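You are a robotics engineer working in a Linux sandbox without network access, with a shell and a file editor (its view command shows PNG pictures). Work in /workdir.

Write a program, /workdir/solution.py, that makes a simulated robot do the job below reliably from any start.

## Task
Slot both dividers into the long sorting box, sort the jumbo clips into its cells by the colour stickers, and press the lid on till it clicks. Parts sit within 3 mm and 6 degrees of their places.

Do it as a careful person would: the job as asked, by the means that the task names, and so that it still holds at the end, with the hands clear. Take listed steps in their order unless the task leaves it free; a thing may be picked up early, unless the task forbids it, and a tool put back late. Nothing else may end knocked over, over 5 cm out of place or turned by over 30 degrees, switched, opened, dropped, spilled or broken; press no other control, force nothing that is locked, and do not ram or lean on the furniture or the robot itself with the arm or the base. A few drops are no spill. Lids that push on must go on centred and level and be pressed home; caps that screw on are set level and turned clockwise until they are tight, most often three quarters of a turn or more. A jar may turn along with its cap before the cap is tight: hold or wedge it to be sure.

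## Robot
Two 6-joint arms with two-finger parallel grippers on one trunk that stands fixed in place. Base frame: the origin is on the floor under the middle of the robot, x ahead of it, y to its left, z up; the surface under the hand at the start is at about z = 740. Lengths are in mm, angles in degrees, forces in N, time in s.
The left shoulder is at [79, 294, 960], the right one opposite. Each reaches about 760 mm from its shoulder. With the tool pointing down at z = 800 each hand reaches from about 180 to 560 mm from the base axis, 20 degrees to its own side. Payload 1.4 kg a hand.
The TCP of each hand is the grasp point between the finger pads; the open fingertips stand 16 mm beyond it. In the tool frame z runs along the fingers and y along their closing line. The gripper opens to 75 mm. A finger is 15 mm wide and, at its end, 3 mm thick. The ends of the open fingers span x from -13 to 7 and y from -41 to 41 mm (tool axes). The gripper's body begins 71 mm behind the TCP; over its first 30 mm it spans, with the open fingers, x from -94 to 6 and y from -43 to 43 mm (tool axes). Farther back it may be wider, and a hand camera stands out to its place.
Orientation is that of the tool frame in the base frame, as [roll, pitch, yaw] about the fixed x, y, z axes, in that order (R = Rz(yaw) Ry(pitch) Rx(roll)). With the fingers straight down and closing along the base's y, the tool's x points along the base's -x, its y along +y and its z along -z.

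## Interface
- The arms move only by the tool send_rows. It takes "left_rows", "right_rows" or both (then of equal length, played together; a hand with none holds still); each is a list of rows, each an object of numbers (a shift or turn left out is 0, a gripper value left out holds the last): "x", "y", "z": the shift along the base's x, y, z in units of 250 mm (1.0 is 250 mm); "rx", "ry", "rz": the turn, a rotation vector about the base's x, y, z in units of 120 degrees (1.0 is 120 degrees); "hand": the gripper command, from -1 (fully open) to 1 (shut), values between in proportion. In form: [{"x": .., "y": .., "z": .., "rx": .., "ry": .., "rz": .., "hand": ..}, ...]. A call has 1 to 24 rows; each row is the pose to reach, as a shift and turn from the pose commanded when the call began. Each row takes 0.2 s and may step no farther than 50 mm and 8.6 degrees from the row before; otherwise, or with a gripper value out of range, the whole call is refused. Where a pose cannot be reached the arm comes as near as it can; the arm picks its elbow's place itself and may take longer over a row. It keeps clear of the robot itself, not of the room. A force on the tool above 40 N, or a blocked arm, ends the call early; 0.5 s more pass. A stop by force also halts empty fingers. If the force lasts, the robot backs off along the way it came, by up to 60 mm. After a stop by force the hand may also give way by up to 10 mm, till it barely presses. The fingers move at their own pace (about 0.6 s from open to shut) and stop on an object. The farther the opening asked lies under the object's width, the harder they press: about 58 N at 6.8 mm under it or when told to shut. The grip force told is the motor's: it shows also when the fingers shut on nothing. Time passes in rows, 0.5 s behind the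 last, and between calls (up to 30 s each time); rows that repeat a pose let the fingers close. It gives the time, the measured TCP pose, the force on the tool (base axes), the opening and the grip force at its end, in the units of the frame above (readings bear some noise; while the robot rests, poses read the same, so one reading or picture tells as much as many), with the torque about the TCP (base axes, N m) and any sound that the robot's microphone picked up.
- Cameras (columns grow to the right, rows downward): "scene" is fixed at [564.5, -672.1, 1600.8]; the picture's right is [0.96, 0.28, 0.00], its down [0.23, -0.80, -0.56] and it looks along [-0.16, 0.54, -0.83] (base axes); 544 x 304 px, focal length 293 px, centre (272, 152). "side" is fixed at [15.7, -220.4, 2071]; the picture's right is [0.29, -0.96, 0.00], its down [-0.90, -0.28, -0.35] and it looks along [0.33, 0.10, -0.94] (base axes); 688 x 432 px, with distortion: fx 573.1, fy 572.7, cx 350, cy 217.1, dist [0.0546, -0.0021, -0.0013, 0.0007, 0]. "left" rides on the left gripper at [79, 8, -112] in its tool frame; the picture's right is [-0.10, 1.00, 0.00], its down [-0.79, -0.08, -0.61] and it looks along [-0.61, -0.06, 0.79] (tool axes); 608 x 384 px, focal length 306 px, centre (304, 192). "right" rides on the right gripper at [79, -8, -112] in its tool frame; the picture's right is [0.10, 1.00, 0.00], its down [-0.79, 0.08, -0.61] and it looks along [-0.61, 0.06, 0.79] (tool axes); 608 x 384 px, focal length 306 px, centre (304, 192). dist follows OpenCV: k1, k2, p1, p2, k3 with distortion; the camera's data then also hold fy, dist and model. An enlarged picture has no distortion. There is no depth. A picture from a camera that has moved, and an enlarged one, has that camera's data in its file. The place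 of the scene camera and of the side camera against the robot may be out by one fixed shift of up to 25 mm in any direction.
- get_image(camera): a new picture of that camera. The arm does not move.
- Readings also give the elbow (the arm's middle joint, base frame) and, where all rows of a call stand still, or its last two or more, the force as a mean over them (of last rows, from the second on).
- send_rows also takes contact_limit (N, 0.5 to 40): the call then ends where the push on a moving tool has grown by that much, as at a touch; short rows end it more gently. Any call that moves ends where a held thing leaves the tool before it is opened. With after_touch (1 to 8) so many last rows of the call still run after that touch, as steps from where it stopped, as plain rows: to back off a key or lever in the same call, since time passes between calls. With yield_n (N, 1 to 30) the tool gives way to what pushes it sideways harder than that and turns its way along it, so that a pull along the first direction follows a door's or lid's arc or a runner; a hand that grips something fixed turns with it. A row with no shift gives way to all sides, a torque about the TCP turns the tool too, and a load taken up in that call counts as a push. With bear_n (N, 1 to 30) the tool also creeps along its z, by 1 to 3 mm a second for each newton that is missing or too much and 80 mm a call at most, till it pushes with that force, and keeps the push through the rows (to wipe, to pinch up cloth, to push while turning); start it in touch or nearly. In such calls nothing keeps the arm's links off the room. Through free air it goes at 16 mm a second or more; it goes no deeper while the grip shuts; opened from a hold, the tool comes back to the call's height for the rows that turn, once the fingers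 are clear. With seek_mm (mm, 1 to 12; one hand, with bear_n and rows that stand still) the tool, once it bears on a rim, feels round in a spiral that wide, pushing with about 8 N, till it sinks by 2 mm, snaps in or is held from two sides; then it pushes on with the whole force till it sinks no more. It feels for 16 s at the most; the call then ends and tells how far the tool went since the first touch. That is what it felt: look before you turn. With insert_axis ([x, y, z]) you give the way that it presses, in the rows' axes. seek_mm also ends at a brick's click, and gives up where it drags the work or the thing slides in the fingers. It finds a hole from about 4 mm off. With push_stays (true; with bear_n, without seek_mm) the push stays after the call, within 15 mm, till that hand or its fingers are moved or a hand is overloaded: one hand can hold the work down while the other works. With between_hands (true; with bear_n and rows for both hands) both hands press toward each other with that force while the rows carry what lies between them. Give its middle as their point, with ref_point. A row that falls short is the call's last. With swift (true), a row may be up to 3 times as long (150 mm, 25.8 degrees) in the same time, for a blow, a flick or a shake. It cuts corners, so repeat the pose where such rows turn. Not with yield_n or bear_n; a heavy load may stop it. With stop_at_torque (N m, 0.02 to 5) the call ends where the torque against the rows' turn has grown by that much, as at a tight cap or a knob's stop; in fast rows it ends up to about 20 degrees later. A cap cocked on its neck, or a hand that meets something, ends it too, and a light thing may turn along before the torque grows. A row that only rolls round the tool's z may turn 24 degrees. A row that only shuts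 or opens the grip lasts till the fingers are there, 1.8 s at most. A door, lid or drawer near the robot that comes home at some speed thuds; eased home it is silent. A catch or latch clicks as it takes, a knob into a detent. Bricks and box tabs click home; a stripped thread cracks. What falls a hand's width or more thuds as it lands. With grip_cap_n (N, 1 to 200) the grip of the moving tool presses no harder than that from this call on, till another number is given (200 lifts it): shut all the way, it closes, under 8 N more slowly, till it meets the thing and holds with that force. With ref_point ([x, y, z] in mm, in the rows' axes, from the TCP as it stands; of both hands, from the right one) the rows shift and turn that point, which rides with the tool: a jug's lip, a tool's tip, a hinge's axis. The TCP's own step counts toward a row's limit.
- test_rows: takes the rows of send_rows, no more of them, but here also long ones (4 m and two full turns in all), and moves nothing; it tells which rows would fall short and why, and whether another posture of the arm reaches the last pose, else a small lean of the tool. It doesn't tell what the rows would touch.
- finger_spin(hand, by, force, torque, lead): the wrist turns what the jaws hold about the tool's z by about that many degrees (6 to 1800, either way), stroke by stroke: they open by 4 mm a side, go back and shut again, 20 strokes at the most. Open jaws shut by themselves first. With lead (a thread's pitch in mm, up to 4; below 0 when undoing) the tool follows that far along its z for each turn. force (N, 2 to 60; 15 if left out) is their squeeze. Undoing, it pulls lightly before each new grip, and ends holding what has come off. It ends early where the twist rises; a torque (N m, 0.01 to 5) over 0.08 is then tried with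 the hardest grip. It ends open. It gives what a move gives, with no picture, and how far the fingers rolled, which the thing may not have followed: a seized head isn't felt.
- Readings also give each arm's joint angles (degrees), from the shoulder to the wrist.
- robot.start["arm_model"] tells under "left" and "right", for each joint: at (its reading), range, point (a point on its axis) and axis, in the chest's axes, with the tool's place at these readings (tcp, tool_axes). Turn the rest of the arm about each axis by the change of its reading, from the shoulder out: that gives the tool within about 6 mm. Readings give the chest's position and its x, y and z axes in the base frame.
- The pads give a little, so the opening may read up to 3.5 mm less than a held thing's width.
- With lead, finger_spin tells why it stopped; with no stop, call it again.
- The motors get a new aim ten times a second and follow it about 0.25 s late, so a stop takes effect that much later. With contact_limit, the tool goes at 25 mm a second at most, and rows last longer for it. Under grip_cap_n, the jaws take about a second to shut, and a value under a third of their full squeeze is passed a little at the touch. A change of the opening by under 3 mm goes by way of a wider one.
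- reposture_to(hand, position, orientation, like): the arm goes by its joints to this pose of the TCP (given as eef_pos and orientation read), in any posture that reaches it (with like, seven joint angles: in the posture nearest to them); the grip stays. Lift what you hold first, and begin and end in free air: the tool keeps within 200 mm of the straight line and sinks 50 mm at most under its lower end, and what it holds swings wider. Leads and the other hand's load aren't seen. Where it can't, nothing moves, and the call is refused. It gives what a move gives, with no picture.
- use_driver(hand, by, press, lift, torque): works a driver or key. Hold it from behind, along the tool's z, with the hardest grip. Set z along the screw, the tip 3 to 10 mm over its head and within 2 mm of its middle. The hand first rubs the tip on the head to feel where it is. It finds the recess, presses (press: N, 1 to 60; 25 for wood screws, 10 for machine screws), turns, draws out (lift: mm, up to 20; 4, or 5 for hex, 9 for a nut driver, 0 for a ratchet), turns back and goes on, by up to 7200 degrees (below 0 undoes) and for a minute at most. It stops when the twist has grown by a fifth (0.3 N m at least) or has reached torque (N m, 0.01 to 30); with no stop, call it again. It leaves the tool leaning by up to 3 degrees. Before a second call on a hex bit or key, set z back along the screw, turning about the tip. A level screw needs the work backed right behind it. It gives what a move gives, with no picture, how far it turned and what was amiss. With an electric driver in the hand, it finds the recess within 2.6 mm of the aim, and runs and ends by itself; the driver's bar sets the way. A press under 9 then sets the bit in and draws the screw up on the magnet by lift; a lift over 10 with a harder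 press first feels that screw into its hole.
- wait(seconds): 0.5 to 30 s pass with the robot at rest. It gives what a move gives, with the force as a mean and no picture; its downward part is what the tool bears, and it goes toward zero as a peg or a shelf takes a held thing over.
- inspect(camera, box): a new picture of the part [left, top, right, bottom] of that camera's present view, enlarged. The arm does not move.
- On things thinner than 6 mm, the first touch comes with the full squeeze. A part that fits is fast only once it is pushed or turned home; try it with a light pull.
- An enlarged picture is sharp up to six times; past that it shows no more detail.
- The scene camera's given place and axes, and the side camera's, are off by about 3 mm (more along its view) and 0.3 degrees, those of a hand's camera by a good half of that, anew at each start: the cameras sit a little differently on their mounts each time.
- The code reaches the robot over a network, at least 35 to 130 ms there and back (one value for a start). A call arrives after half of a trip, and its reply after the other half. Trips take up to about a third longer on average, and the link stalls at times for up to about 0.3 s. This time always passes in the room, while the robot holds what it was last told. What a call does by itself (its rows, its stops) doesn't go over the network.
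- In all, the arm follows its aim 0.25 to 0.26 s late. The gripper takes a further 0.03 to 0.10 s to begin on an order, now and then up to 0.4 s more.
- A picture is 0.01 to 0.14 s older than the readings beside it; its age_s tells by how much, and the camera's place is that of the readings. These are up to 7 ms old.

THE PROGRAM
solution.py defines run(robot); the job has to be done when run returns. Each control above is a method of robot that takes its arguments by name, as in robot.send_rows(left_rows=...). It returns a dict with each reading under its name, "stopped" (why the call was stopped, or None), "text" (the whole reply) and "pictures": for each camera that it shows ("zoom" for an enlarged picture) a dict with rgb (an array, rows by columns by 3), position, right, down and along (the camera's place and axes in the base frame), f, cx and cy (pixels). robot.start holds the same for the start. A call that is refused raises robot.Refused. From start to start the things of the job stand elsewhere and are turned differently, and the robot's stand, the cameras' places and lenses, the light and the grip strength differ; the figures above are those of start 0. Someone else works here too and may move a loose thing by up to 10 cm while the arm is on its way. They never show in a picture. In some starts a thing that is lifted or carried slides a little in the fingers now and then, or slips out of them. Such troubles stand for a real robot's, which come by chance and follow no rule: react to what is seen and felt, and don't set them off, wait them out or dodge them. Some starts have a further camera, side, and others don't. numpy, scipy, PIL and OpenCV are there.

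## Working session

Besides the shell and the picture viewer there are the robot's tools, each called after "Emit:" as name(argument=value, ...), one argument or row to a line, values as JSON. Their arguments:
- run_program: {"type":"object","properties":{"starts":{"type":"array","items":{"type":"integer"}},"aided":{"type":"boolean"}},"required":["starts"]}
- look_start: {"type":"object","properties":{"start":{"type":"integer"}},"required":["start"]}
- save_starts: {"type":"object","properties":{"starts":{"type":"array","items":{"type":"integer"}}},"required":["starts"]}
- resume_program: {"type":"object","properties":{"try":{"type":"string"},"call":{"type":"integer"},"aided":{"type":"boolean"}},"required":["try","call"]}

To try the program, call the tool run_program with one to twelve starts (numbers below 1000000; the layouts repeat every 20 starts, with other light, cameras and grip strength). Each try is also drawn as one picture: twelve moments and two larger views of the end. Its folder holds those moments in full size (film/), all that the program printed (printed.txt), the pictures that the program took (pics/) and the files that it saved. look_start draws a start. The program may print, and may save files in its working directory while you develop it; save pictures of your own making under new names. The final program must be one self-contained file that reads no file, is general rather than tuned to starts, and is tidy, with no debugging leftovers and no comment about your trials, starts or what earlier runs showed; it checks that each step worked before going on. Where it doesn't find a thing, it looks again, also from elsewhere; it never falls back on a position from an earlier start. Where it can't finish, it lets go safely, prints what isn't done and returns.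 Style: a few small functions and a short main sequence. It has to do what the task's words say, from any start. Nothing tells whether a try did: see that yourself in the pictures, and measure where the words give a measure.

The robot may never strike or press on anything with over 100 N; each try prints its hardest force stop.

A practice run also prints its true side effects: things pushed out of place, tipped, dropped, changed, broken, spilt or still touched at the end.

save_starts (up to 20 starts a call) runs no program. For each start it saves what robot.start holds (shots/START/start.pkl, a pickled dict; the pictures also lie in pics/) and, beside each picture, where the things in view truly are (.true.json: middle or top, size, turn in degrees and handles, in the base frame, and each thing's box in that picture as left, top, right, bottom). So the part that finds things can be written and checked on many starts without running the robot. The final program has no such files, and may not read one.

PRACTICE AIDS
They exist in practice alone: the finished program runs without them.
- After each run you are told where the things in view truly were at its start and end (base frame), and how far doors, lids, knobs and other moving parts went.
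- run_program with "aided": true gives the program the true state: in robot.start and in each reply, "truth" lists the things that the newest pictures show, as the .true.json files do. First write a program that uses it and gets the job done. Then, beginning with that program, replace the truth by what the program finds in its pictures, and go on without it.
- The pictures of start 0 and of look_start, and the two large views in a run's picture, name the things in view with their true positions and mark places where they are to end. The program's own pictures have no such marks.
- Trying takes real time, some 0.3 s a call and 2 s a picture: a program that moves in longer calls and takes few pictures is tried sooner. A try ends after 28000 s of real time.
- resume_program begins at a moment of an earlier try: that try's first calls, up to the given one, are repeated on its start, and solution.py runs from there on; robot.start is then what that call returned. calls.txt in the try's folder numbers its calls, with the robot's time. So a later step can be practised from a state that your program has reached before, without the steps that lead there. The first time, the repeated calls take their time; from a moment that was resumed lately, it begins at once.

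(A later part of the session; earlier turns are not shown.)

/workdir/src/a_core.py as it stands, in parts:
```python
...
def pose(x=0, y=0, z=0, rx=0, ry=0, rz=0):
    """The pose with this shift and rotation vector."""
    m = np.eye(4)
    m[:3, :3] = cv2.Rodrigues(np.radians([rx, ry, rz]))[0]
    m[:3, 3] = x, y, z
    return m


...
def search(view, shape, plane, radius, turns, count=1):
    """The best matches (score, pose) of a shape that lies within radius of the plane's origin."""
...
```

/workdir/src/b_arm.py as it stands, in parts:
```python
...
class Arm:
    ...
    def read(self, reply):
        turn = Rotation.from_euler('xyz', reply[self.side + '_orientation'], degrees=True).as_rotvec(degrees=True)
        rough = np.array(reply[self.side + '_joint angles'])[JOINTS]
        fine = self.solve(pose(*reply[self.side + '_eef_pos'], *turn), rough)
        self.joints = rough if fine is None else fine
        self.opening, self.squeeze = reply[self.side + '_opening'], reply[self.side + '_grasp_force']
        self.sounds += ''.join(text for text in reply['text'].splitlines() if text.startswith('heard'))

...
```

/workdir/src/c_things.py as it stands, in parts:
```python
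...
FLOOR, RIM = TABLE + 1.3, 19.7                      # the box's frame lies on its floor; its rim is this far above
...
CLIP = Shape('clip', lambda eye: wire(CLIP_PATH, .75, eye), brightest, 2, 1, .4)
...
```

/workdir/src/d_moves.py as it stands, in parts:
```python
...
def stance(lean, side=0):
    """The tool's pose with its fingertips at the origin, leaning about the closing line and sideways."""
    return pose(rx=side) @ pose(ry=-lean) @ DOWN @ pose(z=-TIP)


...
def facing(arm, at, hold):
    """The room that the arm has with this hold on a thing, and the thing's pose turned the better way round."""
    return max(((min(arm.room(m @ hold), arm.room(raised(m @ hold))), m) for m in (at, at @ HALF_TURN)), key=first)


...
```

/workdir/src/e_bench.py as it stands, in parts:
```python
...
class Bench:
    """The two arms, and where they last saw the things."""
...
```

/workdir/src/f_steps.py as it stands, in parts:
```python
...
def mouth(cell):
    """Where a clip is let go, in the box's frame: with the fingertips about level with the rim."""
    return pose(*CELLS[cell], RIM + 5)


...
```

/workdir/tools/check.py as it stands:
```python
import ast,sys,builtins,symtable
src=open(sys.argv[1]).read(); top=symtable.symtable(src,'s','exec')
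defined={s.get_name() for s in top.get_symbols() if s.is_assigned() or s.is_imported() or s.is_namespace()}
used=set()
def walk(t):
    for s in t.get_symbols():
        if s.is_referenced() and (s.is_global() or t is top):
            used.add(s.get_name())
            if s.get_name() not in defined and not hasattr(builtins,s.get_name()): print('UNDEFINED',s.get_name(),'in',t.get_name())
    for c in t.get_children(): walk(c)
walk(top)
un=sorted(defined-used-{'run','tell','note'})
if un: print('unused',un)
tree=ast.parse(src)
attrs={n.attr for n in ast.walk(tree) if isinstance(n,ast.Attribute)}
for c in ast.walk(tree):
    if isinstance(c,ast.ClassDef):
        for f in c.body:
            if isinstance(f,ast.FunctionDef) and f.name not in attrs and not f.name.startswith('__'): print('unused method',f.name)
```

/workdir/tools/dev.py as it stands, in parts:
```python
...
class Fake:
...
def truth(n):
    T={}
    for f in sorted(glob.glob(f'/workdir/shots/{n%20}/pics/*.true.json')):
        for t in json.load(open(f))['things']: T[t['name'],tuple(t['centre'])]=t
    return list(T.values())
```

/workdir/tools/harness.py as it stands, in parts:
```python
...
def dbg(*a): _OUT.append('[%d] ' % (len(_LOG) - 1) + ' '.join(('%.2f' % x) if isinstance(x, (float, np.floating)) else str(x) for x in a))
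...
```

```bash
cd /workdir && cat src/f_steps.py; cat tools/harness.py tools/build.sh
```

```text
# ---------------------------------------------------------------- taking and letting go


Load = namedtuple('Load', 'taken least most')        # where the hand took a thing, and the openings that hold it


def holding(arm):
    return arm.load is not None and arm.load.least < arm.opening < arm.load.most and arm.squeeze > 2


def check_hold(arm):
    if not holding(arm):
        raise Trouble(f'the {arm.side} hand has no hold')


def lower(arm, drop, step=3):
    """Lowers the hand; gives how far short it has stopped."""
    goal = arm.tool[2, 3] - drop
    arm.slide((0, 0, -drop), step=step)
    return arm.tool[2, 3] - goal


def grasp(arm, least, most, force):
    """Grips the thing between the fingers, whose width is in this range."""
    arm.load = Load(arm.tool, least, most)
    arm.grip(least - 1.7, grip_cap_n=force)
    for _ in range(6):
        if arm.squeeze < 5 and arm.opening > least:
            arm.grip(None)
    dbg('took', arm.opening, arm.squeeze)
    check_hold(arm)


def release(arm, opening):
    arm.grip(opening)
    arm.load = None
    rise(arm)


def let_go(arm):
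    """Frees the hand; what it still holds is put down where it was taken."""
    with suppress(Trouble):
        if holding(arm):
            travel(arm, pose(z=10) @ arm.load.taken)
            lower(arm, line_up(arm, lambda: arm.load.taken, 10, [(0, 0, TIP)], 1.5))
        if arm.load:
            release(arm, arm.opening + 6)
    with suppress(Trouble):
        rise(arm)


def persist(bench, step, *arguments, between=rise, tries=3):
    """Tries a step till it works."""
    for _ in range(tries - 1):
        try:
            return step(bench, *arguments)
        except Trouble as trouble:
            dbg('TROUBLE', step.__name__, trouble)
            between(bench.arm)
    return step(bench, *arguments)


# ---------------------------------------------------------------- dividers

SLOTS = [pose(x, z=18) for x in (-29.95, 29.95)]    # the tops of the seated dividers, in the box's frame
DIVIDER_HOLDS = [pose(z=-7) @ stance(lean) for lean in (0, 10, -10, 20, -20, 30, -30)]
DIVIDER_FEET = np.array([(0, -23.5, -18), (0, 23.5, -18)])


def pick_divider(bench, slot):
    """Takes a divider out of the block by its ends; gives the hold.

    If the other divider is out of reach, the block is first drawn along by this one."""
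    block = bench.find(BLOCK)
    stands = [pose(x, z=10) for x in (-25, 25) if reach(bench.arms, [block @ pose(x)], DIVIDER_HOLDS)]
    arm, hold = plan(bench.arms, [bench.box @ slot] + [block @ stand for stand in stands], DIVIDER_HOLDS)
    bench.use(arm)
    for stand in stands[::-1 if slot is SLOTS[1] else 1]:
        travel(arm, pose(z=12) @ raised(facing(arm, block @ stand, hold)[1] @ hold), 66)
        block = bench.track(BLOCK)
        share, divider = refine(arm.view, STANDING, facing(arm, block @ stand, hold)[1], (1, 2, 1, 1, 3, 1))
        dbg('standing', share)
        if share > .62:
            break
    else:
        raise Trouble('no divider stands in the block')

    def wanted():
        nonlocal divider
        divider = see(arm, STANDING, level(divider, TABLE + 24), 5, (3, 3, 2, .5, 2, 2))
        return level(divider, divider[2, 3]) @ hold

    lower(arm, line_up(arm, wanted, 12, [(0, -24, TIP), (0, 24, TIP)], 1.5, 60))
    grasp(arm, 44.2, 48.5, 20)
    if len(stands) == 1 and slot is SLOTS[0]:
        arm.move(pose(*1.6 * (divider - block)[:2, 3]) @ arm.tool, step=3)
    rise(arm)
    return hold


def insert_divider(bench, slot, hold):
    """Lowers the held divider between the ribs, trying again where it lands beside them or on the rim."""
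    check_hold(arm := bench.arm)
    slot, held = bench.over_box(slot, hold), inv(hold)
    for _ in range(4):
        check_hold(arm)
        held = inv(arm.tool) @ see(arm, DIVIDER, arm.tool @ held, 7, (3, 1, 3, 3, 8, 3))
        drop = line_up(arm, lambda: bench.track(BOX, 5) @ slot @ inv(held), 21.5, carry(held, DIVIDER_FEET), .55)
        lower(arm, drop - 11, 1.5)
        seat = bench.track(BOX, 5) @ slot
        feet = carry(inv(seat) @ see(arm, DIVIDER, arm.tool @ held, 4, (2, .2, .2, .3, 8, 1), .3), DIVIDER_FEET)
        dbg('FEET', (feet - DIVIDER_FEET).ravel())
        if abs(feet[:, 0]).max() < 2 and feet[:, 2].max() < -3.5:
            return release(arm, 54)
        arm.move(pose(z=22) @ arm.tool, step=8)
    raise Trouble('the divider does not go between the ribs')


def seat_divider(bench, slot, hold):
    """Sees that the divider is down in its slot, and pushes it there if it is not."""
    arm, slot = bench.arm, bench.over_box(slot, hold)
    seat = bench.box @ slot
    view = arm.look(around(seat @ pose(z=-5), 40, 70))
    share, at = max((refine(view, DIVIDER, seat @ pose(z=z), (.1, .5, 3, 2, .3, .3)) for z in (0, 4, 8)),
                    key=first)
    proud = (carry(inv(seat) @ at, DIVIDER_FEET) - DIVIDER_FEET)[:, 2].max()
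    dbg('SEATED', share, proud, twist(inv(seat) @ at))
    if share < .5 or proud > 1.8:
        lower(arm, 5 + line_up(arm, lambda: bench.track(BOX) @ slot @ pose(z=7) @ hold, 14, [(0, 0, TIP)], 2, 24))
        rise(arm)
        arm.grip(60)
        raise Trouble('the divider does not sit in its slot')


def slot_divider(bench, slot):
    def fetch(bench):
        hold = pick_divider(bench, slot)
        persist(bench, insert_divider, slot, hold)
        return hold

    persist(bench, seat_divider, slot, persist(bench, fetch, between=let_go, tries=4))


# ---------------------------------------------------------------- clips

CLIPS_TO_A_CELL = 2
END_HOLD = pose(y=-4, z=-5, rz=90) @ stance(-7)
Clip = namedtuple('Clip', 'at cell')


def clip_holds(at):
    """Holds for a clip, the best first: by its sides, with flat fingertips on the table, or else with their
    lowest corner in a groove of the mat; last of all by its ends."""
    flat = at[2, 3] < TABLE + 5
    leans = (0, 7, -7, 14, 22) if flat else (20, 14, 28, 7, 35)
    return [pose(0 if flat else np.sign(lean) * 4.5, z=-4 - abs(side) / 10) @ stance(lean, side)
            for side, lean in [*product((0, -8, 8, -15, 15), leans), *product((0, -8, 8), (-14, -22))]] + [END_HOLD]


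def cell_of(bench, arm, at):
    """The cell whose sticker is nearest in colour to the clip that the arm has just seen."""
    return int(norm(bench.stickers[arm] - hue(arm.view, at, CLIP_PATH), axis=1).argmin())


def in_box(bench, at):
    return (abs((inv(bench.box) @ at)[:2, 3]) < (90, 26)).all()


def find_clips(bench, height):
    """Surveys the table from this height for clips outside the box, with an enlarged look at each."""
    bench.find(BOX)
    bench.use(arm := bench.arms[0])
    clips = []
    for spot in SPOTS:
        view, plane, tried = overlook(arm, spot, height), level(spot, TABLE + 8), []
        hints = [hint for look in CLIP_LOOKS for hint in search(view, look, plane, 130, range(0, 360, 5), 12)]
        for score, at in sorted(hints, key=first, reverse=True):
            known = in_box(bench, at) or any(apart(at, other) < 25 for other in tried + [clip.at for clip in clips])
            if score > .58 and len(tried) < 4 and not known:
                try:
                    at = see(arm, CLIP, at, 12, ANY_HEIGHT, .75)
                    clips.append(Clip(level(at, TABLE + 10), cell_of(bench, arm, at)))
                    dbg('hint', score, clips[-1].cell, at[:2, 3])
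                except Trouble:
                    tried.append(at)
    return clips


def mouth(cell):
    """Where a clip is let go, in the box's frame: with the fingertips about level with the rim."""
    return pose(*CELLS[cell], RIM + 5)


def route(bench, clip):
    """An arm and hold for a clip and, if no arm reaches both it and its cell, a freed place to pass it on to."""
    arms, holds = sorted(bench.arms, key=lambda arm: arm is not bench.arm), clip_holds(clip.at)
    if direct := reach(arms, [clip.at, bench.box @ mouth(clip.cell)], holds[:15]):
        return *direct, None
    place = min(bench.freed, key=lambda at: apart(at, pose(350)), default=bench.box @ mouth(clip.cell))
    return *plan(arms, [clip.at, place], holds), place


def pick_clip(arm, at, hold):
    """Picks a clip up; one that rolls onto its edge between the fingers is held by its faces."""
    def wanted():
        nonlocal at
        at = see(arm, CLIP, level(at, at[2, 3]), 7, FLAT, .7)
        return at @ hold

    at, (least, most) = facing(arm, at, hold)[1], (47, 51) if hold is END_HOLD else (.3, 12.5)
    travel(arm, pose(z=22) @ at @ hold, most + 18)
    short = lower(arm, line_up(arm, wanted, 12, [(0, 0, TIP)], 1.5, most + 6))
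    dbg('short', short)
    grasp(arm, least, most, 15)
    rise(arm)


def drop_clip(bench, cell, hold):
    """Lets the held clip go in the mouth of its cell."""
    check_hold(arm := bench.arm)
    seat = bench.over_box(mouth(cell), hold)
    with suppress(Trouble):
        held = inv(arm.tool) @ see(arm, CLIP, arm.tool @ inv(hold), 7, (4, .4, 1, 4, 6, 1), .8)
        seat = seat @ pose(-(hold @ held)[0, 3])
    lower(arm, line_up(arm, lambda: bench.track(BOX) @ seat @ hold, 6, [(0, 0, TIP)], 1.5))
    check_hold(arm)
    release(arm, max(15, arm.opening + 5))


def pass_clip(arm, place, hold):
    """Lays the held clip down for the other arm, and tips it over if it stands on its edge."""
    check_hold(arm)
    place, on_edge = facing(arm, place, hold)[1], arm.opening < 5
    travel(arm, pose(z=15) @ place @ hold)
    lower(arm, line_up(arm, lambda: place @ hold, 11, [(0, 0, TIP)], 2))
    if on_edge:
        arm.grip(30)
        arm.move(place @ pose(z=10) @ hold, place @ pose(0, 20, 10) @ hold, step=4)
    release(arm, arm.opening + 7)


def perched(bench, cell):
    """The clip, if it has not sunk into this cell but lies on the box."""
    bench.arm.grip(50)
    rim = bench.track(BOX) @ pose(*CELLS[cell], RIM)
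    share, at = match(bench.arm.look(around(rim, 85, 50)), CLIP, rim, 12, (4, 4, 6, 8, 8, 5), 30)
    dbg('perched', share, at[2, 3] - FLOOR); note('cell', rim, cell)
    return Clip(at, cell) if share > .8 and at[2, 3] > FLOOR + 14 else None


def move_clip(bench, clip):
    """Takes a clip to its cell or passes it on; gives where it lies if it is not yet sorted."""
    arm, hold, _ = route(bench, clip)
    bench.use(arm)
    travel(arm, raised(facing(arm, clip.at, hold)[1] @ hold), 60)
    at = see(arm, CLIP, clip.at, 25, ANY_HEIGHT, .75)
    seen = Clip(level(at, at[2, 3]), cell_of(bench, arm, at))
    taker, hold, place = route(bench, seen)
    if taker is not arm:
        return seen
    dbg('CLIP', seen.cell, np.sort(norm(bench.stickers[arm] - hue(arm.view, at, CLIP_PATH), axis=1))[:2], arm.side, twist(hold @ DOWN)[3:5], at[:3, 3])
    pick_clip(arm, seen.at, hold)
    if place is not None:
        pass_clip(arm, pose(*(at - clip.at)[:3, 3]) @ place, hold)
        return Clip(place, seen.cell)
    try:
        persist(bench, drop_clip, seen.cell, hold)
    finally:
        if not holding(arm) and apart(arm.tool @ inv(hold), bench.box @ mouth(seen.cell)) < 30:
            bench.sorted.append(seen.cell)
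    if at[2, 3] > TABLE + 5 and not in_box(bench, at):
        bench.freed.append(clip.at)
    return perched(bench, seen.cell)


def sort_clips(bench):
    """Sorts clips, the nearest first, till each cell has had its own and a survey shows no more."""
    for height in (350, 320) * 3:
        clips = find_clips(bench, height)
        if not clips and all(bench.sorted.count(cell) >= CLIPS_TO_A_CELL for cell in range(len(CELLS))):
            return
        for clip in sorted(clips, key=lambda clip: norm(clip.at[:2, 3] - bench.arms[0].points[0, :2])):
            try:
                for _ in range(5):
                    clip = clip and move_clip(bench, clip)
            except Trouble as trouble:
                dbg('TROUBLE', trouble)
                let_go(bench.arm)
    raise Trouble('not every clip could be found and picked up')


# ---------------------------------------------------------------- lid

LID_HOLDS = [pose(-32, z=-5) @ stance(lean) for lean in (14, 7, 22, 0, 30, -10)]
LID_ENDS = np.array([(-92, 0, -9), (92, 0, -9)])
LID_SLACK = (5, 2, 3, 2, 3, 2)
ON_RIM = pose(z=RIM + 9)                            # the lid with its lower edge level with the box's rim


def lid_is_on(bench, depth):
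    """Looks if the lid is in line with the box, with both ends at least this far down over the rim."""
    seat = bench.track(STICKERS, 14) @ ON_RIM
    view = bench.arm.look(around(seat, 205, 75))
    share, lid = max((match(view, LID, seat @ pose(z=z), 5, (2, 2, 3, 2, 2, 1)) for z in (-7, -2)), key=first)
    bench.places['lid'] = lid
    misses = carry(inv(seat) @ lid, LID_ENDS) - LID_ENDS
    dbg('LID', share, misses.ravel()); tell(bench.arm)
    return share > .6 and (abs(misses[:, :2]) < (6, 1.5)).all() and misses[:, 2].max() < -depth


def pick_lid(bench):
    """Takes the lid by its sides, from the box if it lies askew there; gives the hold."""
    lid = bench.places.pop('lid', None)
    if lid is None or apart(lid, bench.box) > 40:
        lid = bench.find(LID)
    arm, hold = plan(bench.arms, [lid, bench.box @ ON_RIM], LID_HOLDS)
    bench.use(arm)

    def wanted():
        nonlocal lid
        lid = see(arm, LID, lid, 10, FLAT, .5)
        return lid @ hold

    lid = facing(arm, lid, hold)[1]
    travel(arm, raised(lid @ hold), 75)
    lower(arm, line_up(arm, wanted, 12, [(0, 0, TIP)], 1.3, 68))
    grasp(arm, 52.2, 56.5, 20)
    rise(arm)
    return hold


def set_lid(bench, hold):
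    """Sees beside the box how the lid sits in the hand, and lowers it over the rim."""
    check_hold(arm := bench.arm)
    seat = facing(arm, bench.box @ ON_RIM, hold)[1]
    travel(arm, max((raised(seat @ pose(y=y) @ hold) for y in (-75, 75)), key=arm.room))
    held = inv(arm.tool) @ see(arm, LID, arm.tool @ inv(hold), 8, LID_SLACK)
    seat = bench.over_box(ON_RIM, hold, STICKERS)
    drop = line_up(arm, lambda: bench.track(STICKERS, 5) @ seat @ inv(held), 6, carry(held, LID_ENDS), .6)
    lower(arm, drop + 7, 1.5)
    if not lid_is_on(bench, 3):
        raise Trouble('the lid does not go over the rim')
    release(arm, 65)


def press_lid(bench, hold):
    """Presses on the middle of the lid, harder and harder, till it clicks."""
    arm, tips = bench.arm, pose(32, z=-1) @ hold
    seat = bench.over_box(ON_RIM, tips, STICKERS)
    lower(arm, 24 + line_up(arm, lambda: bench.track(STICKERS) @ seat @ pose(5) @ tips, 10, [(0, 0, TIP)], 3, 36))
    for _ in range(6):
        lower(arm, 7)
        if clicked(bench):
            break
    lower(arm, 4)
    rise(arm)
    travel(arm, raised(bench.box @ seat @ hold), 75)


def clicked(bench):
    return any(sound in arm.sounds for arm in bench.arms for sound in ('snap', 'click'))


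def close_lid(bench):
    def put_on(bench):
        hold = pick_lid(bench)
        persist(bench, set_lid, hold, tries=6)
        if not (lid_is_on(bench, 4.5) or clicked(bench)):
            raise Trouble('the lid lies askew')
        return hold

    def press(bench, hold):
        press_lid(bench, hold)
        if not (clicked(bench) and lid_is_on(bench, 5)):
            raise Trouble('the lid has not clicked home')

    for arm in bench.arms:
        arm.sounds = ''
    persist(bench, press, persist(bench, put_on, between=let_go, tries=4))


# ---------------------------------------------------------------- the job


def get_ready(bench):
    for arm in bench.arms:
        arm.find_fingers()
    bench.survey()
    persist(bench, Bench.calibrate)


def run(robot):
    bench = Bench(robot)
    steps = [('finding the box', get_ready), ('first divider', slot_divider, SLOTS[0]),
             ('second divider', slot_divider, SLOTS[1]), ('clips', sort_clips), ('lid', close_lid)]
    for done, (_, step, *arguments) in enumerate(steps):
        try:
            step(bench, *arguments)
        except Trouble as trouble:
            let_go(bench.arm)
            print(f'Not done: {", ".join(map(first, steps[done:]))} ({trouble}).')
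            break
    else:
        print('The dividers are in, the clips are sorted and the lid has clicked on.')
    with suppress(Trouble):
        bench.use(None)


# ======== dev harness ========
import pickle as _pk, traceback as _tb, sys as _sys
np.set_printoptions(precision=2, suppress=True, linewidth=200)
_LOG, _FITS, _OUT, _VIEWS, _NOTES = [], [], [], {}, []
def dbg(*a): _OUT.append('[%d] ' % (len(_LOG) - 1) + ' '.join(('%.2f' % x) if isinstance(x, (float, np.floating)) else str(x) for x in a))
def note(*a): _NOTES.append((len(_LOG) - 1, *a))
def _slim(r): return {**r, 'pictures': {k: {a: b for a, b in p.items() if a != 'rgb'} for k, p in r['pictures'].items()}}
class _Rec:
    def __init__(s, robot):
        s.r = robot; s.start = robot.start; s.Refused = robot.Refused; _LOG.append(('start', {}, _slim(robot.start))); s.last = robot.start
    def __getattr__(s, n):
        f = getattr(s.r, n)
        def g(**k):
            r = f(**k); _LOG.append((n, k, _slim(r))); s.last = r
            for p in r['pictures'].values(): p['call'] = len(_LOG) - 1
            if r['stopped']: dbg('STOPPED', r['stopped'])
            for l in r['text'].split('\n'):
                if 'sound' in l or 'heard' in l or 'click' in l: dbg('SOUND', l)
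            return r
        return g
_init = View.__init__
def _vinit(s, picture, *a): _init(s, picture, *a); s.call = picture.get('call', 0); _VIEWS[s.call] = a
View.__init__ = _vinit
_fit = fit
_fe = find_edges
_LAST = [0]
def find_edges(v, s, o, *a): _LAST[0] = o; return _fe(v, s, o, *a)
def fit(view, shape, *a, **k):
    m, hits = _fit(view, shape, *a, **k); outline = _LAST[0]
    _FITS.append((view.call, shape.name, view.project(carry(m, outline[:, 0])).astype(np.float32), hits.astype(np.float16), m, view.camera))
    return m, hits
_run = run
def run(robot):
    try: _run(_Rec(robot))
    except Exception: dbg(_tb.format_exc()); print('CRASH', _tb.format_exc()[-200:])
    finally:
        _pk.dump((_LOG, _FITS, _VIEWS, _NOTES), open('log.pkl', 'wb')); open('dbg.txt', 'w').write('\n'.join(_OUT) + '\n')
def tell(arm):
    r = arm.robot.last
    if r.get('truth'):
        T = r['truth']['things'] if isinstance(r['truth'], dict) else r['truth']
        dbg('TRUE', [(t['name'][-7:], t['centre'], t['yaw'], t['tilt'], t.get('foot_top_z')) for t in T if 'long' in t['name']])
cd /workdir; cat src/*.py tools/harness.py > solution.py; python tools/check.py solution.py
```

```bash
cd /workdir && cat tools/dev.py tools/judge.py tools/show.py tmp/feas.py tmp/lid.py tmp/col2.py; ls; ls runs 2>/dev/null | tail -12
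```

```text
dbg=note=lambda *a:None
import glob,json,pickle,sys,os
for _f in sorted(glob.glob('/workdir/src/*.py')): exec(open(_f).read())
sys.path.insert(0,'/workdir/tools'); from mont import mont
np.set_printoptions(precision=2, suppress=True, linewidth=200)
def load(run,call):
    f=glob.glob(f'/workdir/runs/{run}/pics/{call:03d}_*.png')[0]; j=json.load(open(f[:-4]+'.json')); j['rgb']=cv2.imread(f)[:,:,::-1]; return j
def cam(j):
    m=np.eye(4); m[:3,:3]=Rotation.from_matrix(np.transpose([j[k] for k in('right','down','along')])).as_matrix(); m[:3,3]=j['position']; return m
def draw(view,items,k=2):
    im=cv2.resize(np.nan_to_num(view.rgb,nan=60).astype(np.uint8)[:,:,::-1],None,fx=k,fy=k,interpolation=cv2.INTER_CUBIC)
    for sh,m,hits in items:
        outline=sh.outline((inv(m)@view.camera)[:3,3])
        for p,h in zip(view.project(carry(m,outline[:,0])),hits if hits is not None else np.ones(len(outline))):
            if abs(p).max()<5000: cv2.circle(im,tuple((((p+.5)*k-.5)*8).round().astype(int).tolist()),10,(0,255,0) if h==1 else (0,0,255) if h==0 else (255,0,255),-1,cv2.LINE_AA,3)
    return im
class Fake:
    def __init__(s,n=0): s.start=pickle.load(open(f'/workdir/shots/{n}/start.pkl','rb'))
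class Run:
    def __init__(s,name):
        s.name=name.rstrip('/').split('/')[-1]; s.log,s.fits,s.views,s.notes=pickle.load(open(f'/workdir/runs/{s.name}/log.pkl','rb'))
        s.num=dict(zip([i for i,l in enumerate(s.log) if i and l[2]['pictures']],sorted({int(os.path.basename(f).split('_')[0]) for f in glob.glob(f'/workdir/runs/{s.name}/pics/*.png')}-{0})))
    def view(s,call):
        v=View(load(s.name,s.num[call]),*s.views[call]); v.call=call; return v
def runs(prefix): return [Run(f) for f in sorted(glob.glob(f'/workdir/runs/{prefix}*'),key=lambda f:(f.split('_')[0],int(f.split('start')[1]))) if os.path.exists(f+'/log.pkl')]
def truth(n):
    T={}
    for f in sorted(glob.glob(f'/workdir/shots/{n%20}/pics/*.true.json')):
        for t in json.load(open(f))['things']: T[t['name'],tuple(t['centre'])]=t
    return list(T.values())
"""python tools/judge.py PREFIX: troubles of each run."""
import re,glob,sys,os
for f in sorted(glob.glob(f'/workdir/runs/{sys.argv[1]}*/dbg.txt')):
    d=open(f).read().split('\n'); out=[]; prev=''
    for l in d:
        if 'TROUBLE' in l or 'Error' in l: out.append(re.sub(r'; the commanded.*|stopped in row|the \w+ arm was stopped|TROUBLE |the ','',l)[:70]+'<'+re.sub(' +',' ',prev[prev.find(']')+2:])[:16 if ' see ' in prev else 44])
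        if 'STOPPED' not in l and 'TRUE' not in l and 'TROUBLE' not in l: prev=l
    print('==',f.split('/')[-2],d[-2][:6],'flips',sum('took 0.' in l and 'took 0.0' not in l or 'took 1.' in l for l in d),'n',len(out)); n=int(sys.argv[2]) if len(sys.argv)>2 else 8
    for o in out[:n]: print('   ',o)
exec(open('/workdir/tools/dev.py').read())
def shot(r,c,over=True):
    im=load(r.name,r.num[c])['rgb'][:,:,::-1].copy()
    best={}
    for f in r.fits:
        if f[0]==c and over:
            k=(f[1],tuple((f[4][:2,3]/25).round())); 
            if k not in best or support(f[3].astype(float))>=support(best[k][3].astype(float)): best[k]=f
    for f in best.values():
        for p,h in zip(f[2],f[3]):
            if abs(p).max()<5000: cv2.circle(im,tuple((p*8).round().astype(int).tolist()),5,(0,255,0) if h==1 else (0,0,255) if h==0 else (255,0,255),-1,cv2.LINE_AA,3)
    return im
if __name__=='__main__':
    ims=[];L=[];over=True
    for a in sys.argv[2:]:
        if 'start' in a: r=Run(a); continue
        if a=='raw': over=not over; continue
        for c in ([max(c for c in r.num if c<=int(a))] if '-' not in a else [c for c in r.num if int(a.split('-')[0])<=c<=int(a.split('-')[1])]):
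            ims.append(shot(r,c,over)); L.append(f'{r.name} {c}')
    cols=int(sys.argv[1]); mont(ims,'/workdir/tmp/a.png',cols,size={4:(480,303),5:(384,243),6:(320,202)}.get(cols,(608,384)),labels=L)
exec(open('/workdir/tools/dev.py').read())
import time
for n in range(20):
    b=Bench(Fake(n)); T=truth(n); P=lambda t,z: pose(*t['centre'][:2],z,rz=t['yaw']); b.arm=b.arms[0]; t0=time.time()
    b.places['box']=P([t for t in T if 'sorting box' in t['name']][0],FLOOR); C=[P(t,750) for t in T if 'clip' in t['name']]
    def f(arm,hold): w=twist(hold@DOWN)[3:5].round(); return '%s%d%s'%(arm.side[0],-w[1],'/%d'%w[0] if w[0] else '')
    C.sort(key=lambda c:norm(c[:2,3]-b.arms[0].points[0,:2])); out=[]
    for c in C:
        s=set()
        for cell in (0,3,4):
            try: a,h,p=route(b,Clip(c,cell)); s.add(('END' if h is END_HOLD else f(a,h))+('>'+f(*plan(b.arms,[p,b.box@mouth(cell)],clip_holds(p))) if p is not None else ''))
            except Trouble: s.add('NONE')
        b.freed.append(c); s-={'r20','r14','r28','l20','l14','l28','l7','r7'}
        if s-{'r20','r14','r28'}: out.append(','.join(sorted(s)))
    try: lid=f(*plan(b.arms,[P([t for t in T if 'lid' in t['name']][0],749),b.box@ON_RIM],LID_HOLDS))
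    except Trouble: lid='NONE'
    k=P([t for t in T if 'block' in t['name']][0],754)
    try: dv=[f(*plan(b.arms,[k@pose(x,z=10) for x in (-25,25) if reach(b.arms,[k@pose(x)],DIVIDER_HOLDS)]+[b.box@s],DIVIDER_HOLDS)) for s in SLOTS]
    except Trouble: dv='NONE'
    print(n,'lid',lid,dv,' '.join(out),round(time.time()-t0))
exec(open('/workdir/tools/dev.py').read())
D=[]
for r in runs('013')+runs('014')+runs('015')+runs('017')+runs('018'):
    n=int(r.name.split('start')[1]); t=[t for t in truth(n) if 'lid' in t['name']][0]; L=pose(*t['centre'][:2],749,rz=t['yaw'])
    k=len(D)
    for c in [c for c in sorted(r.num) if c>52 and r.views[c][0][2,3]>980 and any('lid' in u['name'] and norm(np.subtract(u['centre'],t['centre']))<4 for u in r.log[c][2]['truth'])]:
        if len(D)>k+3: break
        v=r.view(c); p=v.project(around(L,184,55))
        if (p>0).all() and (p<(608,384)).all(): D.append((r.name[-3:],c,v,L))
print(len(D))
grey=lambda rgb: rgb.min(-1)-rgb.max(-1)
for name,tone,clear in [('w0',whiteness,0),('wg0',lambda c:[c.min(-1),2*grey(c)],0),('cap0',lambda c:[c.min(-1)**.5*15,2*grey(c)],0),('cap4',lambda c:[c.min(-1)**.5*15,2*grey(c)],4),('sum0',lambda c:[c.min(-1)+grey(c)],0),('half4',lambda c:[c.min(-1)/2,2*grey(c)],4)]:
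    S=LID._replace(tone=tone,clear=clear); out=[]
    for n,c,v,L in D:
        f=[fit(v,S,g,FLAT,(5,2,.8)) for _,g in search(v,S,L,30,range(-6,7,3),2)]
        m,at=max(((support(h),at) for at,h in f),key=first); out.append((m,at[2,3]))
    out=np.array(out); print(name,np.sort(out[:,0])[:10],np.median(out[:,0]).round(2),np.percentile(out[:,1],[5,50,95]),[D[i][:2] for i in out[:,0].argsort()[:3]])
exec(open('/workdir/tools/dev.py').read())
F=pickle.load(open('tmp/col.pkl','rb'))
def feat(C,q):
    C=C[C.max(1)>=np.percentile(C.max(1),15)]
    s=np.ptp(C,axis=1)/(C.max(1)+10); c=np.median(C[s>=np.percentile(s,q)],0); return c/c.max()
for q in (0,50,70):
    R=[]
    for n,c,h,st,C in F:
        f=feat(C,q); d=norm(st-f,axis=1); k=d.argmin(); w=f/st[2]; R.append((k,np.sort(d)[1]-d[k],1-w.min()/w.max(),h))
    R=np.array(R); print(q,np.bincount(R[:,0].astype(int)))
    for k in range(5): S=R[R[:,0]==k]; print('  ',k,'margin',np.sort(S[:,1])[:4],'sat',np.percentile(S[:,2],[0,5,50,95,100]),'survey margin',S[S[:,3]==1,1].min().round(2))
for wb in (0,1):
    def tint(c,w): c=c/w if wb else c; c=(c-c.min())/c.max(); return c/max(c.max(),.4)
    M=np.array([(lambda d:(d.argmin(),*np.sort(d)[:2]))(norm([tint(s,st[2])-tint(feat(C,70),st[2]) for s in st],axis=1)) for n,c,h,st,C in F])
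    print('WB',wb,np.bincount(M[:,0].astype(int)),M[np.argsort(M[:,2]-M[:,1])[:5]].tolist())
pics
runs
shots
solution.py
src
start0
tmp
tools
017_start102
017_start105
017_start108
017_start12
018_start120
018_start122
018_start123
018_start124
018_start126
018_start135
018_start136
018_start137
```

View /workdir/start0/pics/000_side.png

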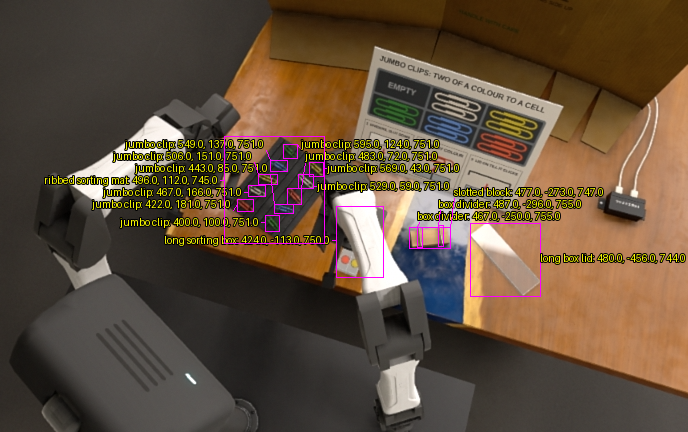

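```bash
cd /workdir && python tmp/feas.py; cat > tmp/q.py <<'E'
exec(open('/workdir/tools/dev.py').read())
for n in range(20):
    T=truth(n); m=[t for t in T if 'mat' in t['name']][0]; b=[t for t in T if 'sorting box' in t['name']][0]; C=np.array([t['centre'][:2] for t in T if 'clip' in t['name']])
    l=[t for t in T if 'lid' in t['name']][0];k=[t for t in T if 'block' in t['name']][0]
    print(n,'mat',m['centre'][:2],m['yaw'],'box',b['centre'][:2],b['yaw'],'lid',l['centre'][:2],l['yaw'],'blk',k['centre'][:2],'x',C[:,0].min(),C[:,0].max(),'y',C[:,1].min(),C[:,1].max(),len(C))
for n in (2,3): print([(t['centre'][:2],t['yaw']) for t in truth(n) if 'clip' in t['name']])
print({t['name'] for n in range(20) for t in truth(n)})
E
python tmp/q.py
```

```text
0 lid r14 ['r0', 'r0'] r35 r35 l35 l35 l35 l28/-8 3
1 lid r14 ['r0', 'r0'] r28/-8 r35/-8 l20/8>r20 6
2 lid r14 ['r0', 'r0'] END>r14,END>r20 l35 END>r14,END>r20 5
3 lid r7 ['r0', 'r0'] END>r20,END>r7 4
4 lid r14 ['r0', 'r0'] r35 r35 l35 l35 l35 l35 2
5 lid r14 ['r0', 'r0'] r35 r28/-8 l20>r20,l28/-8 4
6 lid r14 ['r10', 'r0'] r28/-8 r35/-8 l20>r20 l20/-15>r20 9
7 lid r14 ['r0', 'r0']  0
8 lid r14 ['r0', 'r0']  2
9 lid r14 ['r0', 'r0']  1
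10 lid r14 ['r0', 'r0']  1
11 lid r14 ['r0', 'r0'] r35 r35 r35/-8 l35,r35/-8 l20>r20 l20>r20 4
12 lid r14 ['r0', 'r0'] r35 l35 2
13 lid r14 ['r0', 'r0'] r35 1
14 lid r14 ['r0', 'r0'] r20/-8 r35 l20>r20 l20>r20 l20>r20 5
15 lid r14 ['r0', 'r10'] r35 r28/-8 r28/-15>r20 l20>r20 l28/8>r20 11
16 lid r14 ['r0', 'r0'] l35,r35/-8 l35,r28/-8 l20>r20,l35 l20>r20,l35 l20>r20,l35 7
17 lid r14 ['r0', 'r0']  1
18 lid r14 ['r0', 'r0'] r35 r28/-8 l20>r20 4
19 lid r14 ['r0', 'r0']  2
0 mat [496.0, 112.0] -107.0 box [424.0, -113.0] 176.0 lid [480.0, -456.0] -126.0 blk [477.0, -273.0] x 400.0 595.0 y 43.0 181.0 10
1 mat [488.0, 5.0] -83.0 box [510.0, -255.0] 34.0 lid [469.0, -531.0] -121.0 blk [377.0, -360.0] x 392.0 583.0 y -46.0 57.0 10Traceback (most recent call last):
  File "/workdir/tmp/q.py", line 3, in <module>
    T=truth(n); m=[t for t in T if 'mat' in t['name']][0]; b=[t for t in T if 'sorting box' in t['name']][0]; C=np.array([t['centre'][:2] for t in T if 'clip' in t['name']])
                  ~~~~~~~~~~~~~~~~~~~~~~~~~~~~~~~~~~~~^^^
IndexError: list index out of range
```

```bash
cd /workdir && sed -i "s/m=\[t for t in T if 'mat' in t\['name'\]\]\[0\]/m=([t for t in T if 'mat' in t['name']]+[dict(centre=[0,0],yaw=0)])[0]/" tmp/q.py; python tmp/q.py; rm -f tmp/a.png; python - <<'E'
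import cv2,numpy as np
ims=[cv2.imread(f'/workdir/shots/{n}/pics/000_scene.png') for n in (2,3)]
cv2.imwrite('/workdir/tmp/a.png',np.hstack([cv2.resize(i,(816,456)) for i in ims]))
E
```

```text
0 mat [496.0, 112.0] -107.0 box [424.0, -113.0] 176.0 lid [480.0, -456.0] -126.0 blk [477.0, -273.0] x 400.0 595.0 y 43.0 181.0 10
1 mat [488.0, 5.0] -83.0 box [510.0, -255.0] 34.0 lid [469.0, -531.0] -121.0 blk [377.0, -360.0] x 392.0 583.0 y -46.0 57.0 10
2 mat [0, 0] 0 box [273.0, -147.0] 52.0 lid [273.0, -483.0] 86.0 blk [317.0, -304.0] x 203.0 386.0 y 26.0 121.0 10
3 mat [293.0, 156.0] -90.0 box [284.0, -70.0] 33.0 lid [373.0, -367.0] -108.0 blk [254.0, -220.0] x 204.0 384.0 y 112.0 199.0 9
4 mat [462.0, 128.0] -88.0 box [443.0, -108.0] 155.0 lid [605.0, -381.0] 0.0 blk [447.0, -237.0] x 370.0 553.0 y 85.0 172.0 10
5 mat [447.0, 47.0] -81.0 box [424.0, -188.0] 3.0 lid [519.0, -404.0] -98.0 blk [394.0, -343.0] x 351.0 543.0 y -6.0 101.0 10
6 mat [503.0, 49.0] -95.0 box [516.0, -179.0] -137.0 lid [577.0, -385.0] -83.0 blk [428.0, -350.0] x 411.0 597.0 y -3.0 101.0 10
7 mat [388.0, -12.0] -91.0 box [367.0, -241.0] 25.0 lid [380.0, -427.0] 90.0 blk [294.0, -410.0] x 298.0 480.0 y -57.0 34.0 10
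8 mat [361.0, -30.0] -84.0 box [337.0, -246.0] -16.0 lid [407.0, -437.0] -100.0 blk [301.0, -437.0] x 266.0 455.0 y -79.0 20.0 10
9 mat [347.0, 198.0] -95.0 box [403.0, -57.0] 85.0 lid [405.0, -313.0] -74.0 blk [301.0, -225.0] x 255.0 441.0 y 148.0 250.0 10
10 mat [414.0, 97.0] -91.0 box [374.0, -93.0] -17.0 lid [586.0, -441.0] -7.0 blk [405.0, -218.0] x 325.0 507.0 y 51.0 143.0 10
11 mat [464.0, 110.0] -90.0 box [449.0, -132.0] 109.0 lid [457.0, -361.0] 83.0 blk [362.0, -326.0] x 373.0 555.0 y 67.0 154.0 10
12 mat [400.0, 124.0] -102.0 box [414.0, -110.0] -27.0 lid [406.0, -394.0] 10.0 blk [330.0, -246.0] x 305.0 498.0 y 63.0 186.0 10
13 mat [408.0, 28.0] -81.0 box [425.0, -176.0] 160.0 lid [420.0, -545.0] 16.0 blk [453.0, -380.0] x 311.0 503.0 y -25.0 82.0 10
14 mat [417.0, 111.0] -69.0 box [457.0, -159.0] -86.0 lid [514.0, -436.0] 105.0 blk [379.0, -265.0] x 316.0 517.0 y 43.0 182.0 10
15 mat [500.0, 34.0] -86.0 box [518.0, -157.0] 2.0 lid [543.0, -464.0] -68.0 blk [421.0, -369.0] x 407.0 593.0 y -11.0 81.0 10
16 mat [458.0, 101.0] -75.0 box [468.0, -142.0] -104.0 lid [468.0, -456.0] -2.0 blk [494.0, -333.0] x 359.0 556.0 y 39.0 164.0 10
17 mat [334.0, 91.0] -92.0 box [339.0, -100.0] -33.0 lid [363.0, -403.0] -88.0 blk [216.0, -265.0] x 244.0 427.0 y 44.0 139.0 10
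18 mat [444.0, 85.0] -94.0 box [507.0, -144.0] -70.0 lid [518.0, -396.0] -83.0 blk [422.0, -313.0] x 352.0 538.0 y 35.0 137.0 10
19 mat [351.0, 135.0] -84.0 box [328.0, -114.0] 171.0 lid [393.0, -299.0] 89.0 blk [275.0, -296.0] x 255.0 444.0 y 86.0 186.0 10
[([204.0, 121.0], -96.0), ([203.0, 37.0], 74.0), ([251.0, 118.0], -88.0), ([249.0, 34.0], 105.0), ([293.0, 114.0], -80.0), ([291.0, 31.0], 75.0), ([339.0, 111.0], 89.0), ([339.0, 31.0], -101.0), ([386.0, 110.0], -101.0), ([381.0, 26.0], -101.0)]
[([204.0, 117.0], 76.0), ([248.0, 199.0], -86.0), ([249.0, 115.0], 107.0), ([291.0, 197.0], -78.0), ([291.0, 114.0], 77.0), ([336.0, 196.0], 92.0), ([339.0, 115.0], -99.0), ([384.0, 197.0], -99.0), ([382.0, 112.0], -99.0)]
{'ribbed sorting mat', 'sorting chart', 'long box lid', 'box divider', 'jumbo clip', 'slotted block', 'long sorting box'}
```

View /workdir/tmp/a.png

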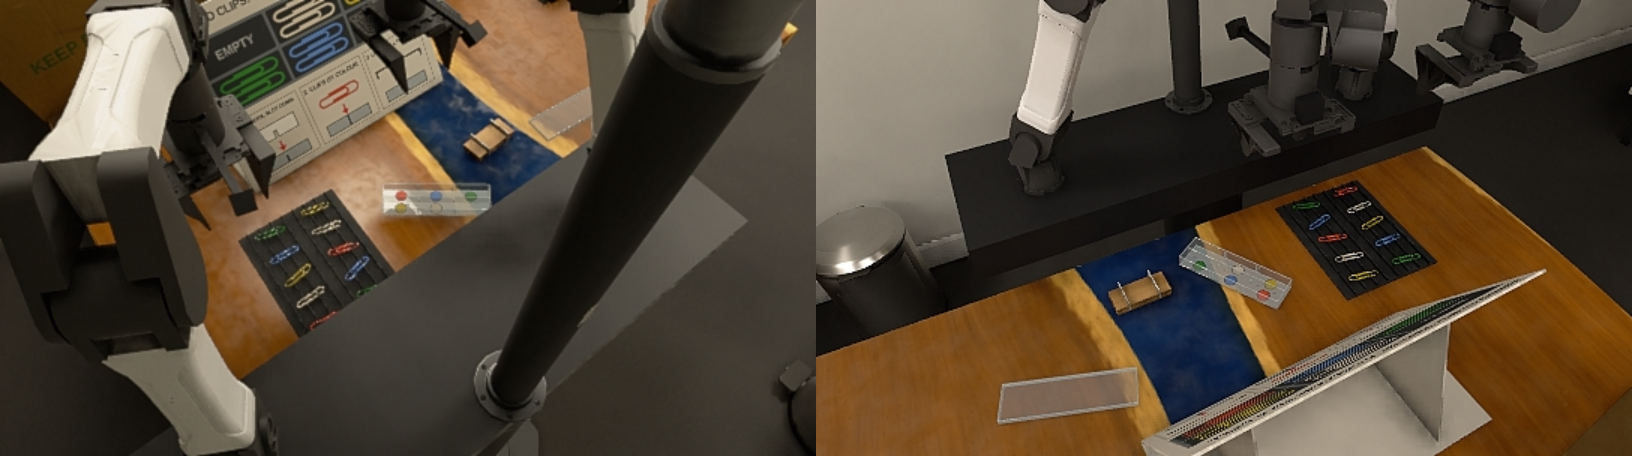

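```bash
cd /workdir && cat > tmp/q.py <<'E'
exec(open('/workdir/tools/dev.py').read())
H=lambda lean,side: pose(np.sign(lean)*4.5,z=-4-abs(side)/10)@stance(lean,side)
for n in (0,1,2,3,4,5,6,11,12,13,14,15,16,17,18):
    b=Bench(Fake(n)); T=truth(n); P=lambda t,z: pose(*t['centre'][:2],z,rz=t['yaw'])
    box=P([t for t in T if 'sorting box' in t['name']][0],FLOOR); C=[P(t,750) for t in T if 'clip' in t['name']]
    ok=lambda a,at,l,s: facing(a,at,H(l,s))[0]>4
    print(n,'box',' '.join(a.side[0]+':'+','.join(str(next((l for l in (20,14,28,7,35) if ok(a,box@mouth(c),l,0)),'-')) for c in range(5)) for a in b.arms))
    for sh in (0,38):
        out=[]
        for c in C:
            c=pose(sh if n in(2,3,17) else -sh)@c
            r=[next((f'{l}'+(f'/{s}' if s else '') for s in (0,-8,8,-15,15) for l in (20,14,28,7,35) if ok(a,c,l,s)),'-') for a in b.arms]
            if r[0] not in('20','14','28'): out.append('r%s|l%s'%tuple(r))
        print('   ',sh,' '.join(out))
E
python tmp/q.py
```

```text
0 box r:20,20,20,20,20 l:35,20,28,20,20
    0 r35|l20 r35/-8|l20 r35/-15|l20 r-|l20 r-|l28/-8 r35|l20/-15
    38 r35|l20 r35/-8|l20 r35/-8|l20 r-|l20/-8
1 box r:20,20,20,20,20 l:-,-,-,-,-
    0 r28/-8|l20 r35/-15|l20/8 r35/-8|l28/15
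    38 r28/-8|l20
2 box r:14,20,20,20,20 l:35,20,20,20,20
    0 r-|l- r-|l-
    38 
3 box r:7,20,14,20,20 l:7,20,20,20,20
    0 r-|l- r35|l20
    38 r35|l20 r35|l20
4 box r:20,20,20,20,20 l:35,20,28,20,20
    0 r35|l20 r28/-15|l20 r-|l20 r35|l20 r-|l20 r35/-15|l28
    38 r28/-8|l20 r35/-8|l20 r-|l20 r35|l20
5 box r:20,20,20,20,20 l:-,-,-,-,-
    0 r28/-8|l20 r28/-15|l20 r35|l35
    38 r35|l20
6 box r:20,20,20,20,20 l:-,-,-,-,-
    0 r28/-8|l20 r28/-15|l20 r-|l20/-15 r35/-8|l35/15
    38 r35|l20 r35/-15|l20/-8
11 box r:20,20,20,20,20 l:-,28,28,20,20
    0 r35|l20 r35/-8|l20 r35/-15|l20 r35|l20 r-|l20 r35/-8|l35
    38 r35|l20 r35/-8|l20 r35/-15|l20 r35|l20
12 box r:20,20,20,20,20 l:20,20,20,35,28
    0 r35|l20 r35/-8|l20
    38 r35|l20
13 box r:20,20,20,20,20 l:-,35,35,20,28
    0 r35|l20
    38 
14 box r:20,20,20,20,20 l:20,35,-,-,-
    0 r20/-8|l20 r28/-15|l20 r35|l20 r-|l20 r28/-15|l20
    38 r28/-8|l20 r28/-15|l20 r28/-8|l20
15 box r:20,20,20,20,20 l:-,-,-,-,-
    0 r28/-8|l20 r28/-15|l20 r35|l28/8 r-|l28/8 r28/-15|l28/15
    38 r28/-8|l20 r28/-15|l28 r35|l28/8
16 box r:20,20,20,20,20 l:35,-,-,-,-
    0 r35/-8|l20 r35/-15|l20 r28/-8|l20 r-|l20 r35/-15|l20
    38 r35|l20 r35/-8|l20 r35/-15|l20 r35/-8|l20
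17 box r:20,20,20,20,20 l:14,20,20,20,20
    0 
    38 r35|l20
18 box r:20,20,20,20,20 l:28,-,-,-,-
    0 r35|l20 r28/-8|l20 r35/-15|l20
    38 r35|l20
```

```bash
cd /workdir && cat tools/picks.py; python - <<'E'
import re,glob,collections
R=collections.defaultdict(list)
for f in sorted(glob.glob('/workdir/runs/018*/dbg.txt')):
    key=None
    for l in open(f):
        if ' CLIP ' in l:
            m=re.search(r'(left|right) \[(.*?)\]',l); a=[round(float(x)) for x in m.group(2).split()]; key=(m.group(1)[0],-a[1],a[0]); R[key].append('?')
        elif 'took' in l and key: R[key][-1]=l.split()[2][:4]; key=None
for k,v in sorted(R.items()): print(k,' '.join(v))
E
```

```text
exec(open('/workdir/tools/dev.py').read())
import re
for r in runs(sys.argv[1]):
    L=open(f'/workdir/runs/{r.name}/dbg.txt').read().split('\n'); out=[]
    for i,l in enumerate(L):
        if ' CLIP ' in l: lean=re.search(r'(?:left|right) \[(.*?)\]',l)[1].split()
        if 'took' in l and 'short' in L[i-1]:
            c=int(re.match(r'\[(\d+)',l)[1]); side='left' if 'left_rows' in r.log[c][1] else 'right'
            def tilt(c):
                p=np.array(r.log[c][2][side+'_eef_pos']) if side+'_eef_pos' in r.log[c][2] else np.zeros(3)
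                T=[t for t in r.log[c][2].get('truth') or [] if 'clip' in t['name']]
                return min(T,key=lambda t:norm(t['centre']-p+[0,0,14]))['tilt'] if T else -1
            out.append('%d/%d s%.1f o%.1f f%d t%d,%d,%d'%(float(lean[0]),-float(lean[1]),float(L[i-1].split()[2]),float(l.split()[2]),float(l.split()[3]),tilt(c-1),tilt(c),tilt(c+1)))
    print(r.name,' | '.join(out))
('l', 7, 0) 9.90
('l', 14, 0) 10.0
('l', 20, -15) 0.60
('l', 20, 0) 10.1 0.50 10.4 9.90 9.90 0.60 10.1 10.1 10.1 10.1 9.90 10.1 0.90 0.80 0.40 10.4
('l', 28, -8) 9.80
('l', 28, 0) 9.90 9.80 10.0
('l', 28, 8) 10.2 9.90
('l', 35, 0) 0.60 9.90
('l', 35, 8) 10.0 10.2
('r', -6, -6) ? ? ? ? ? ? ? ? ?
('r', 7, -8) 10.1
('r', 14, 0) 9.80
('r', 20, 0) 9.90 9.50 10.3 9.60 9.90 9.90 9.40 10.1 9.80 9.60 10.0 9.70 10.4 9.90 10.5 9.90 0.50 10.0 0.50 9.80 10.1 10.0 9.60 10.0 9.50 9.90 0.90 9.80 0.40 10.0 9.50 10.3 9.80
('r', 20, 8) 9.80
('r', 28, -8) 10.4 9.90 9.80
('r', 28, 0) 10.0 9.80 10.0
('r', 35, -8) 9.50 9.50 10.6 9.90
('r', 35, 0) 9.90 9.80
```

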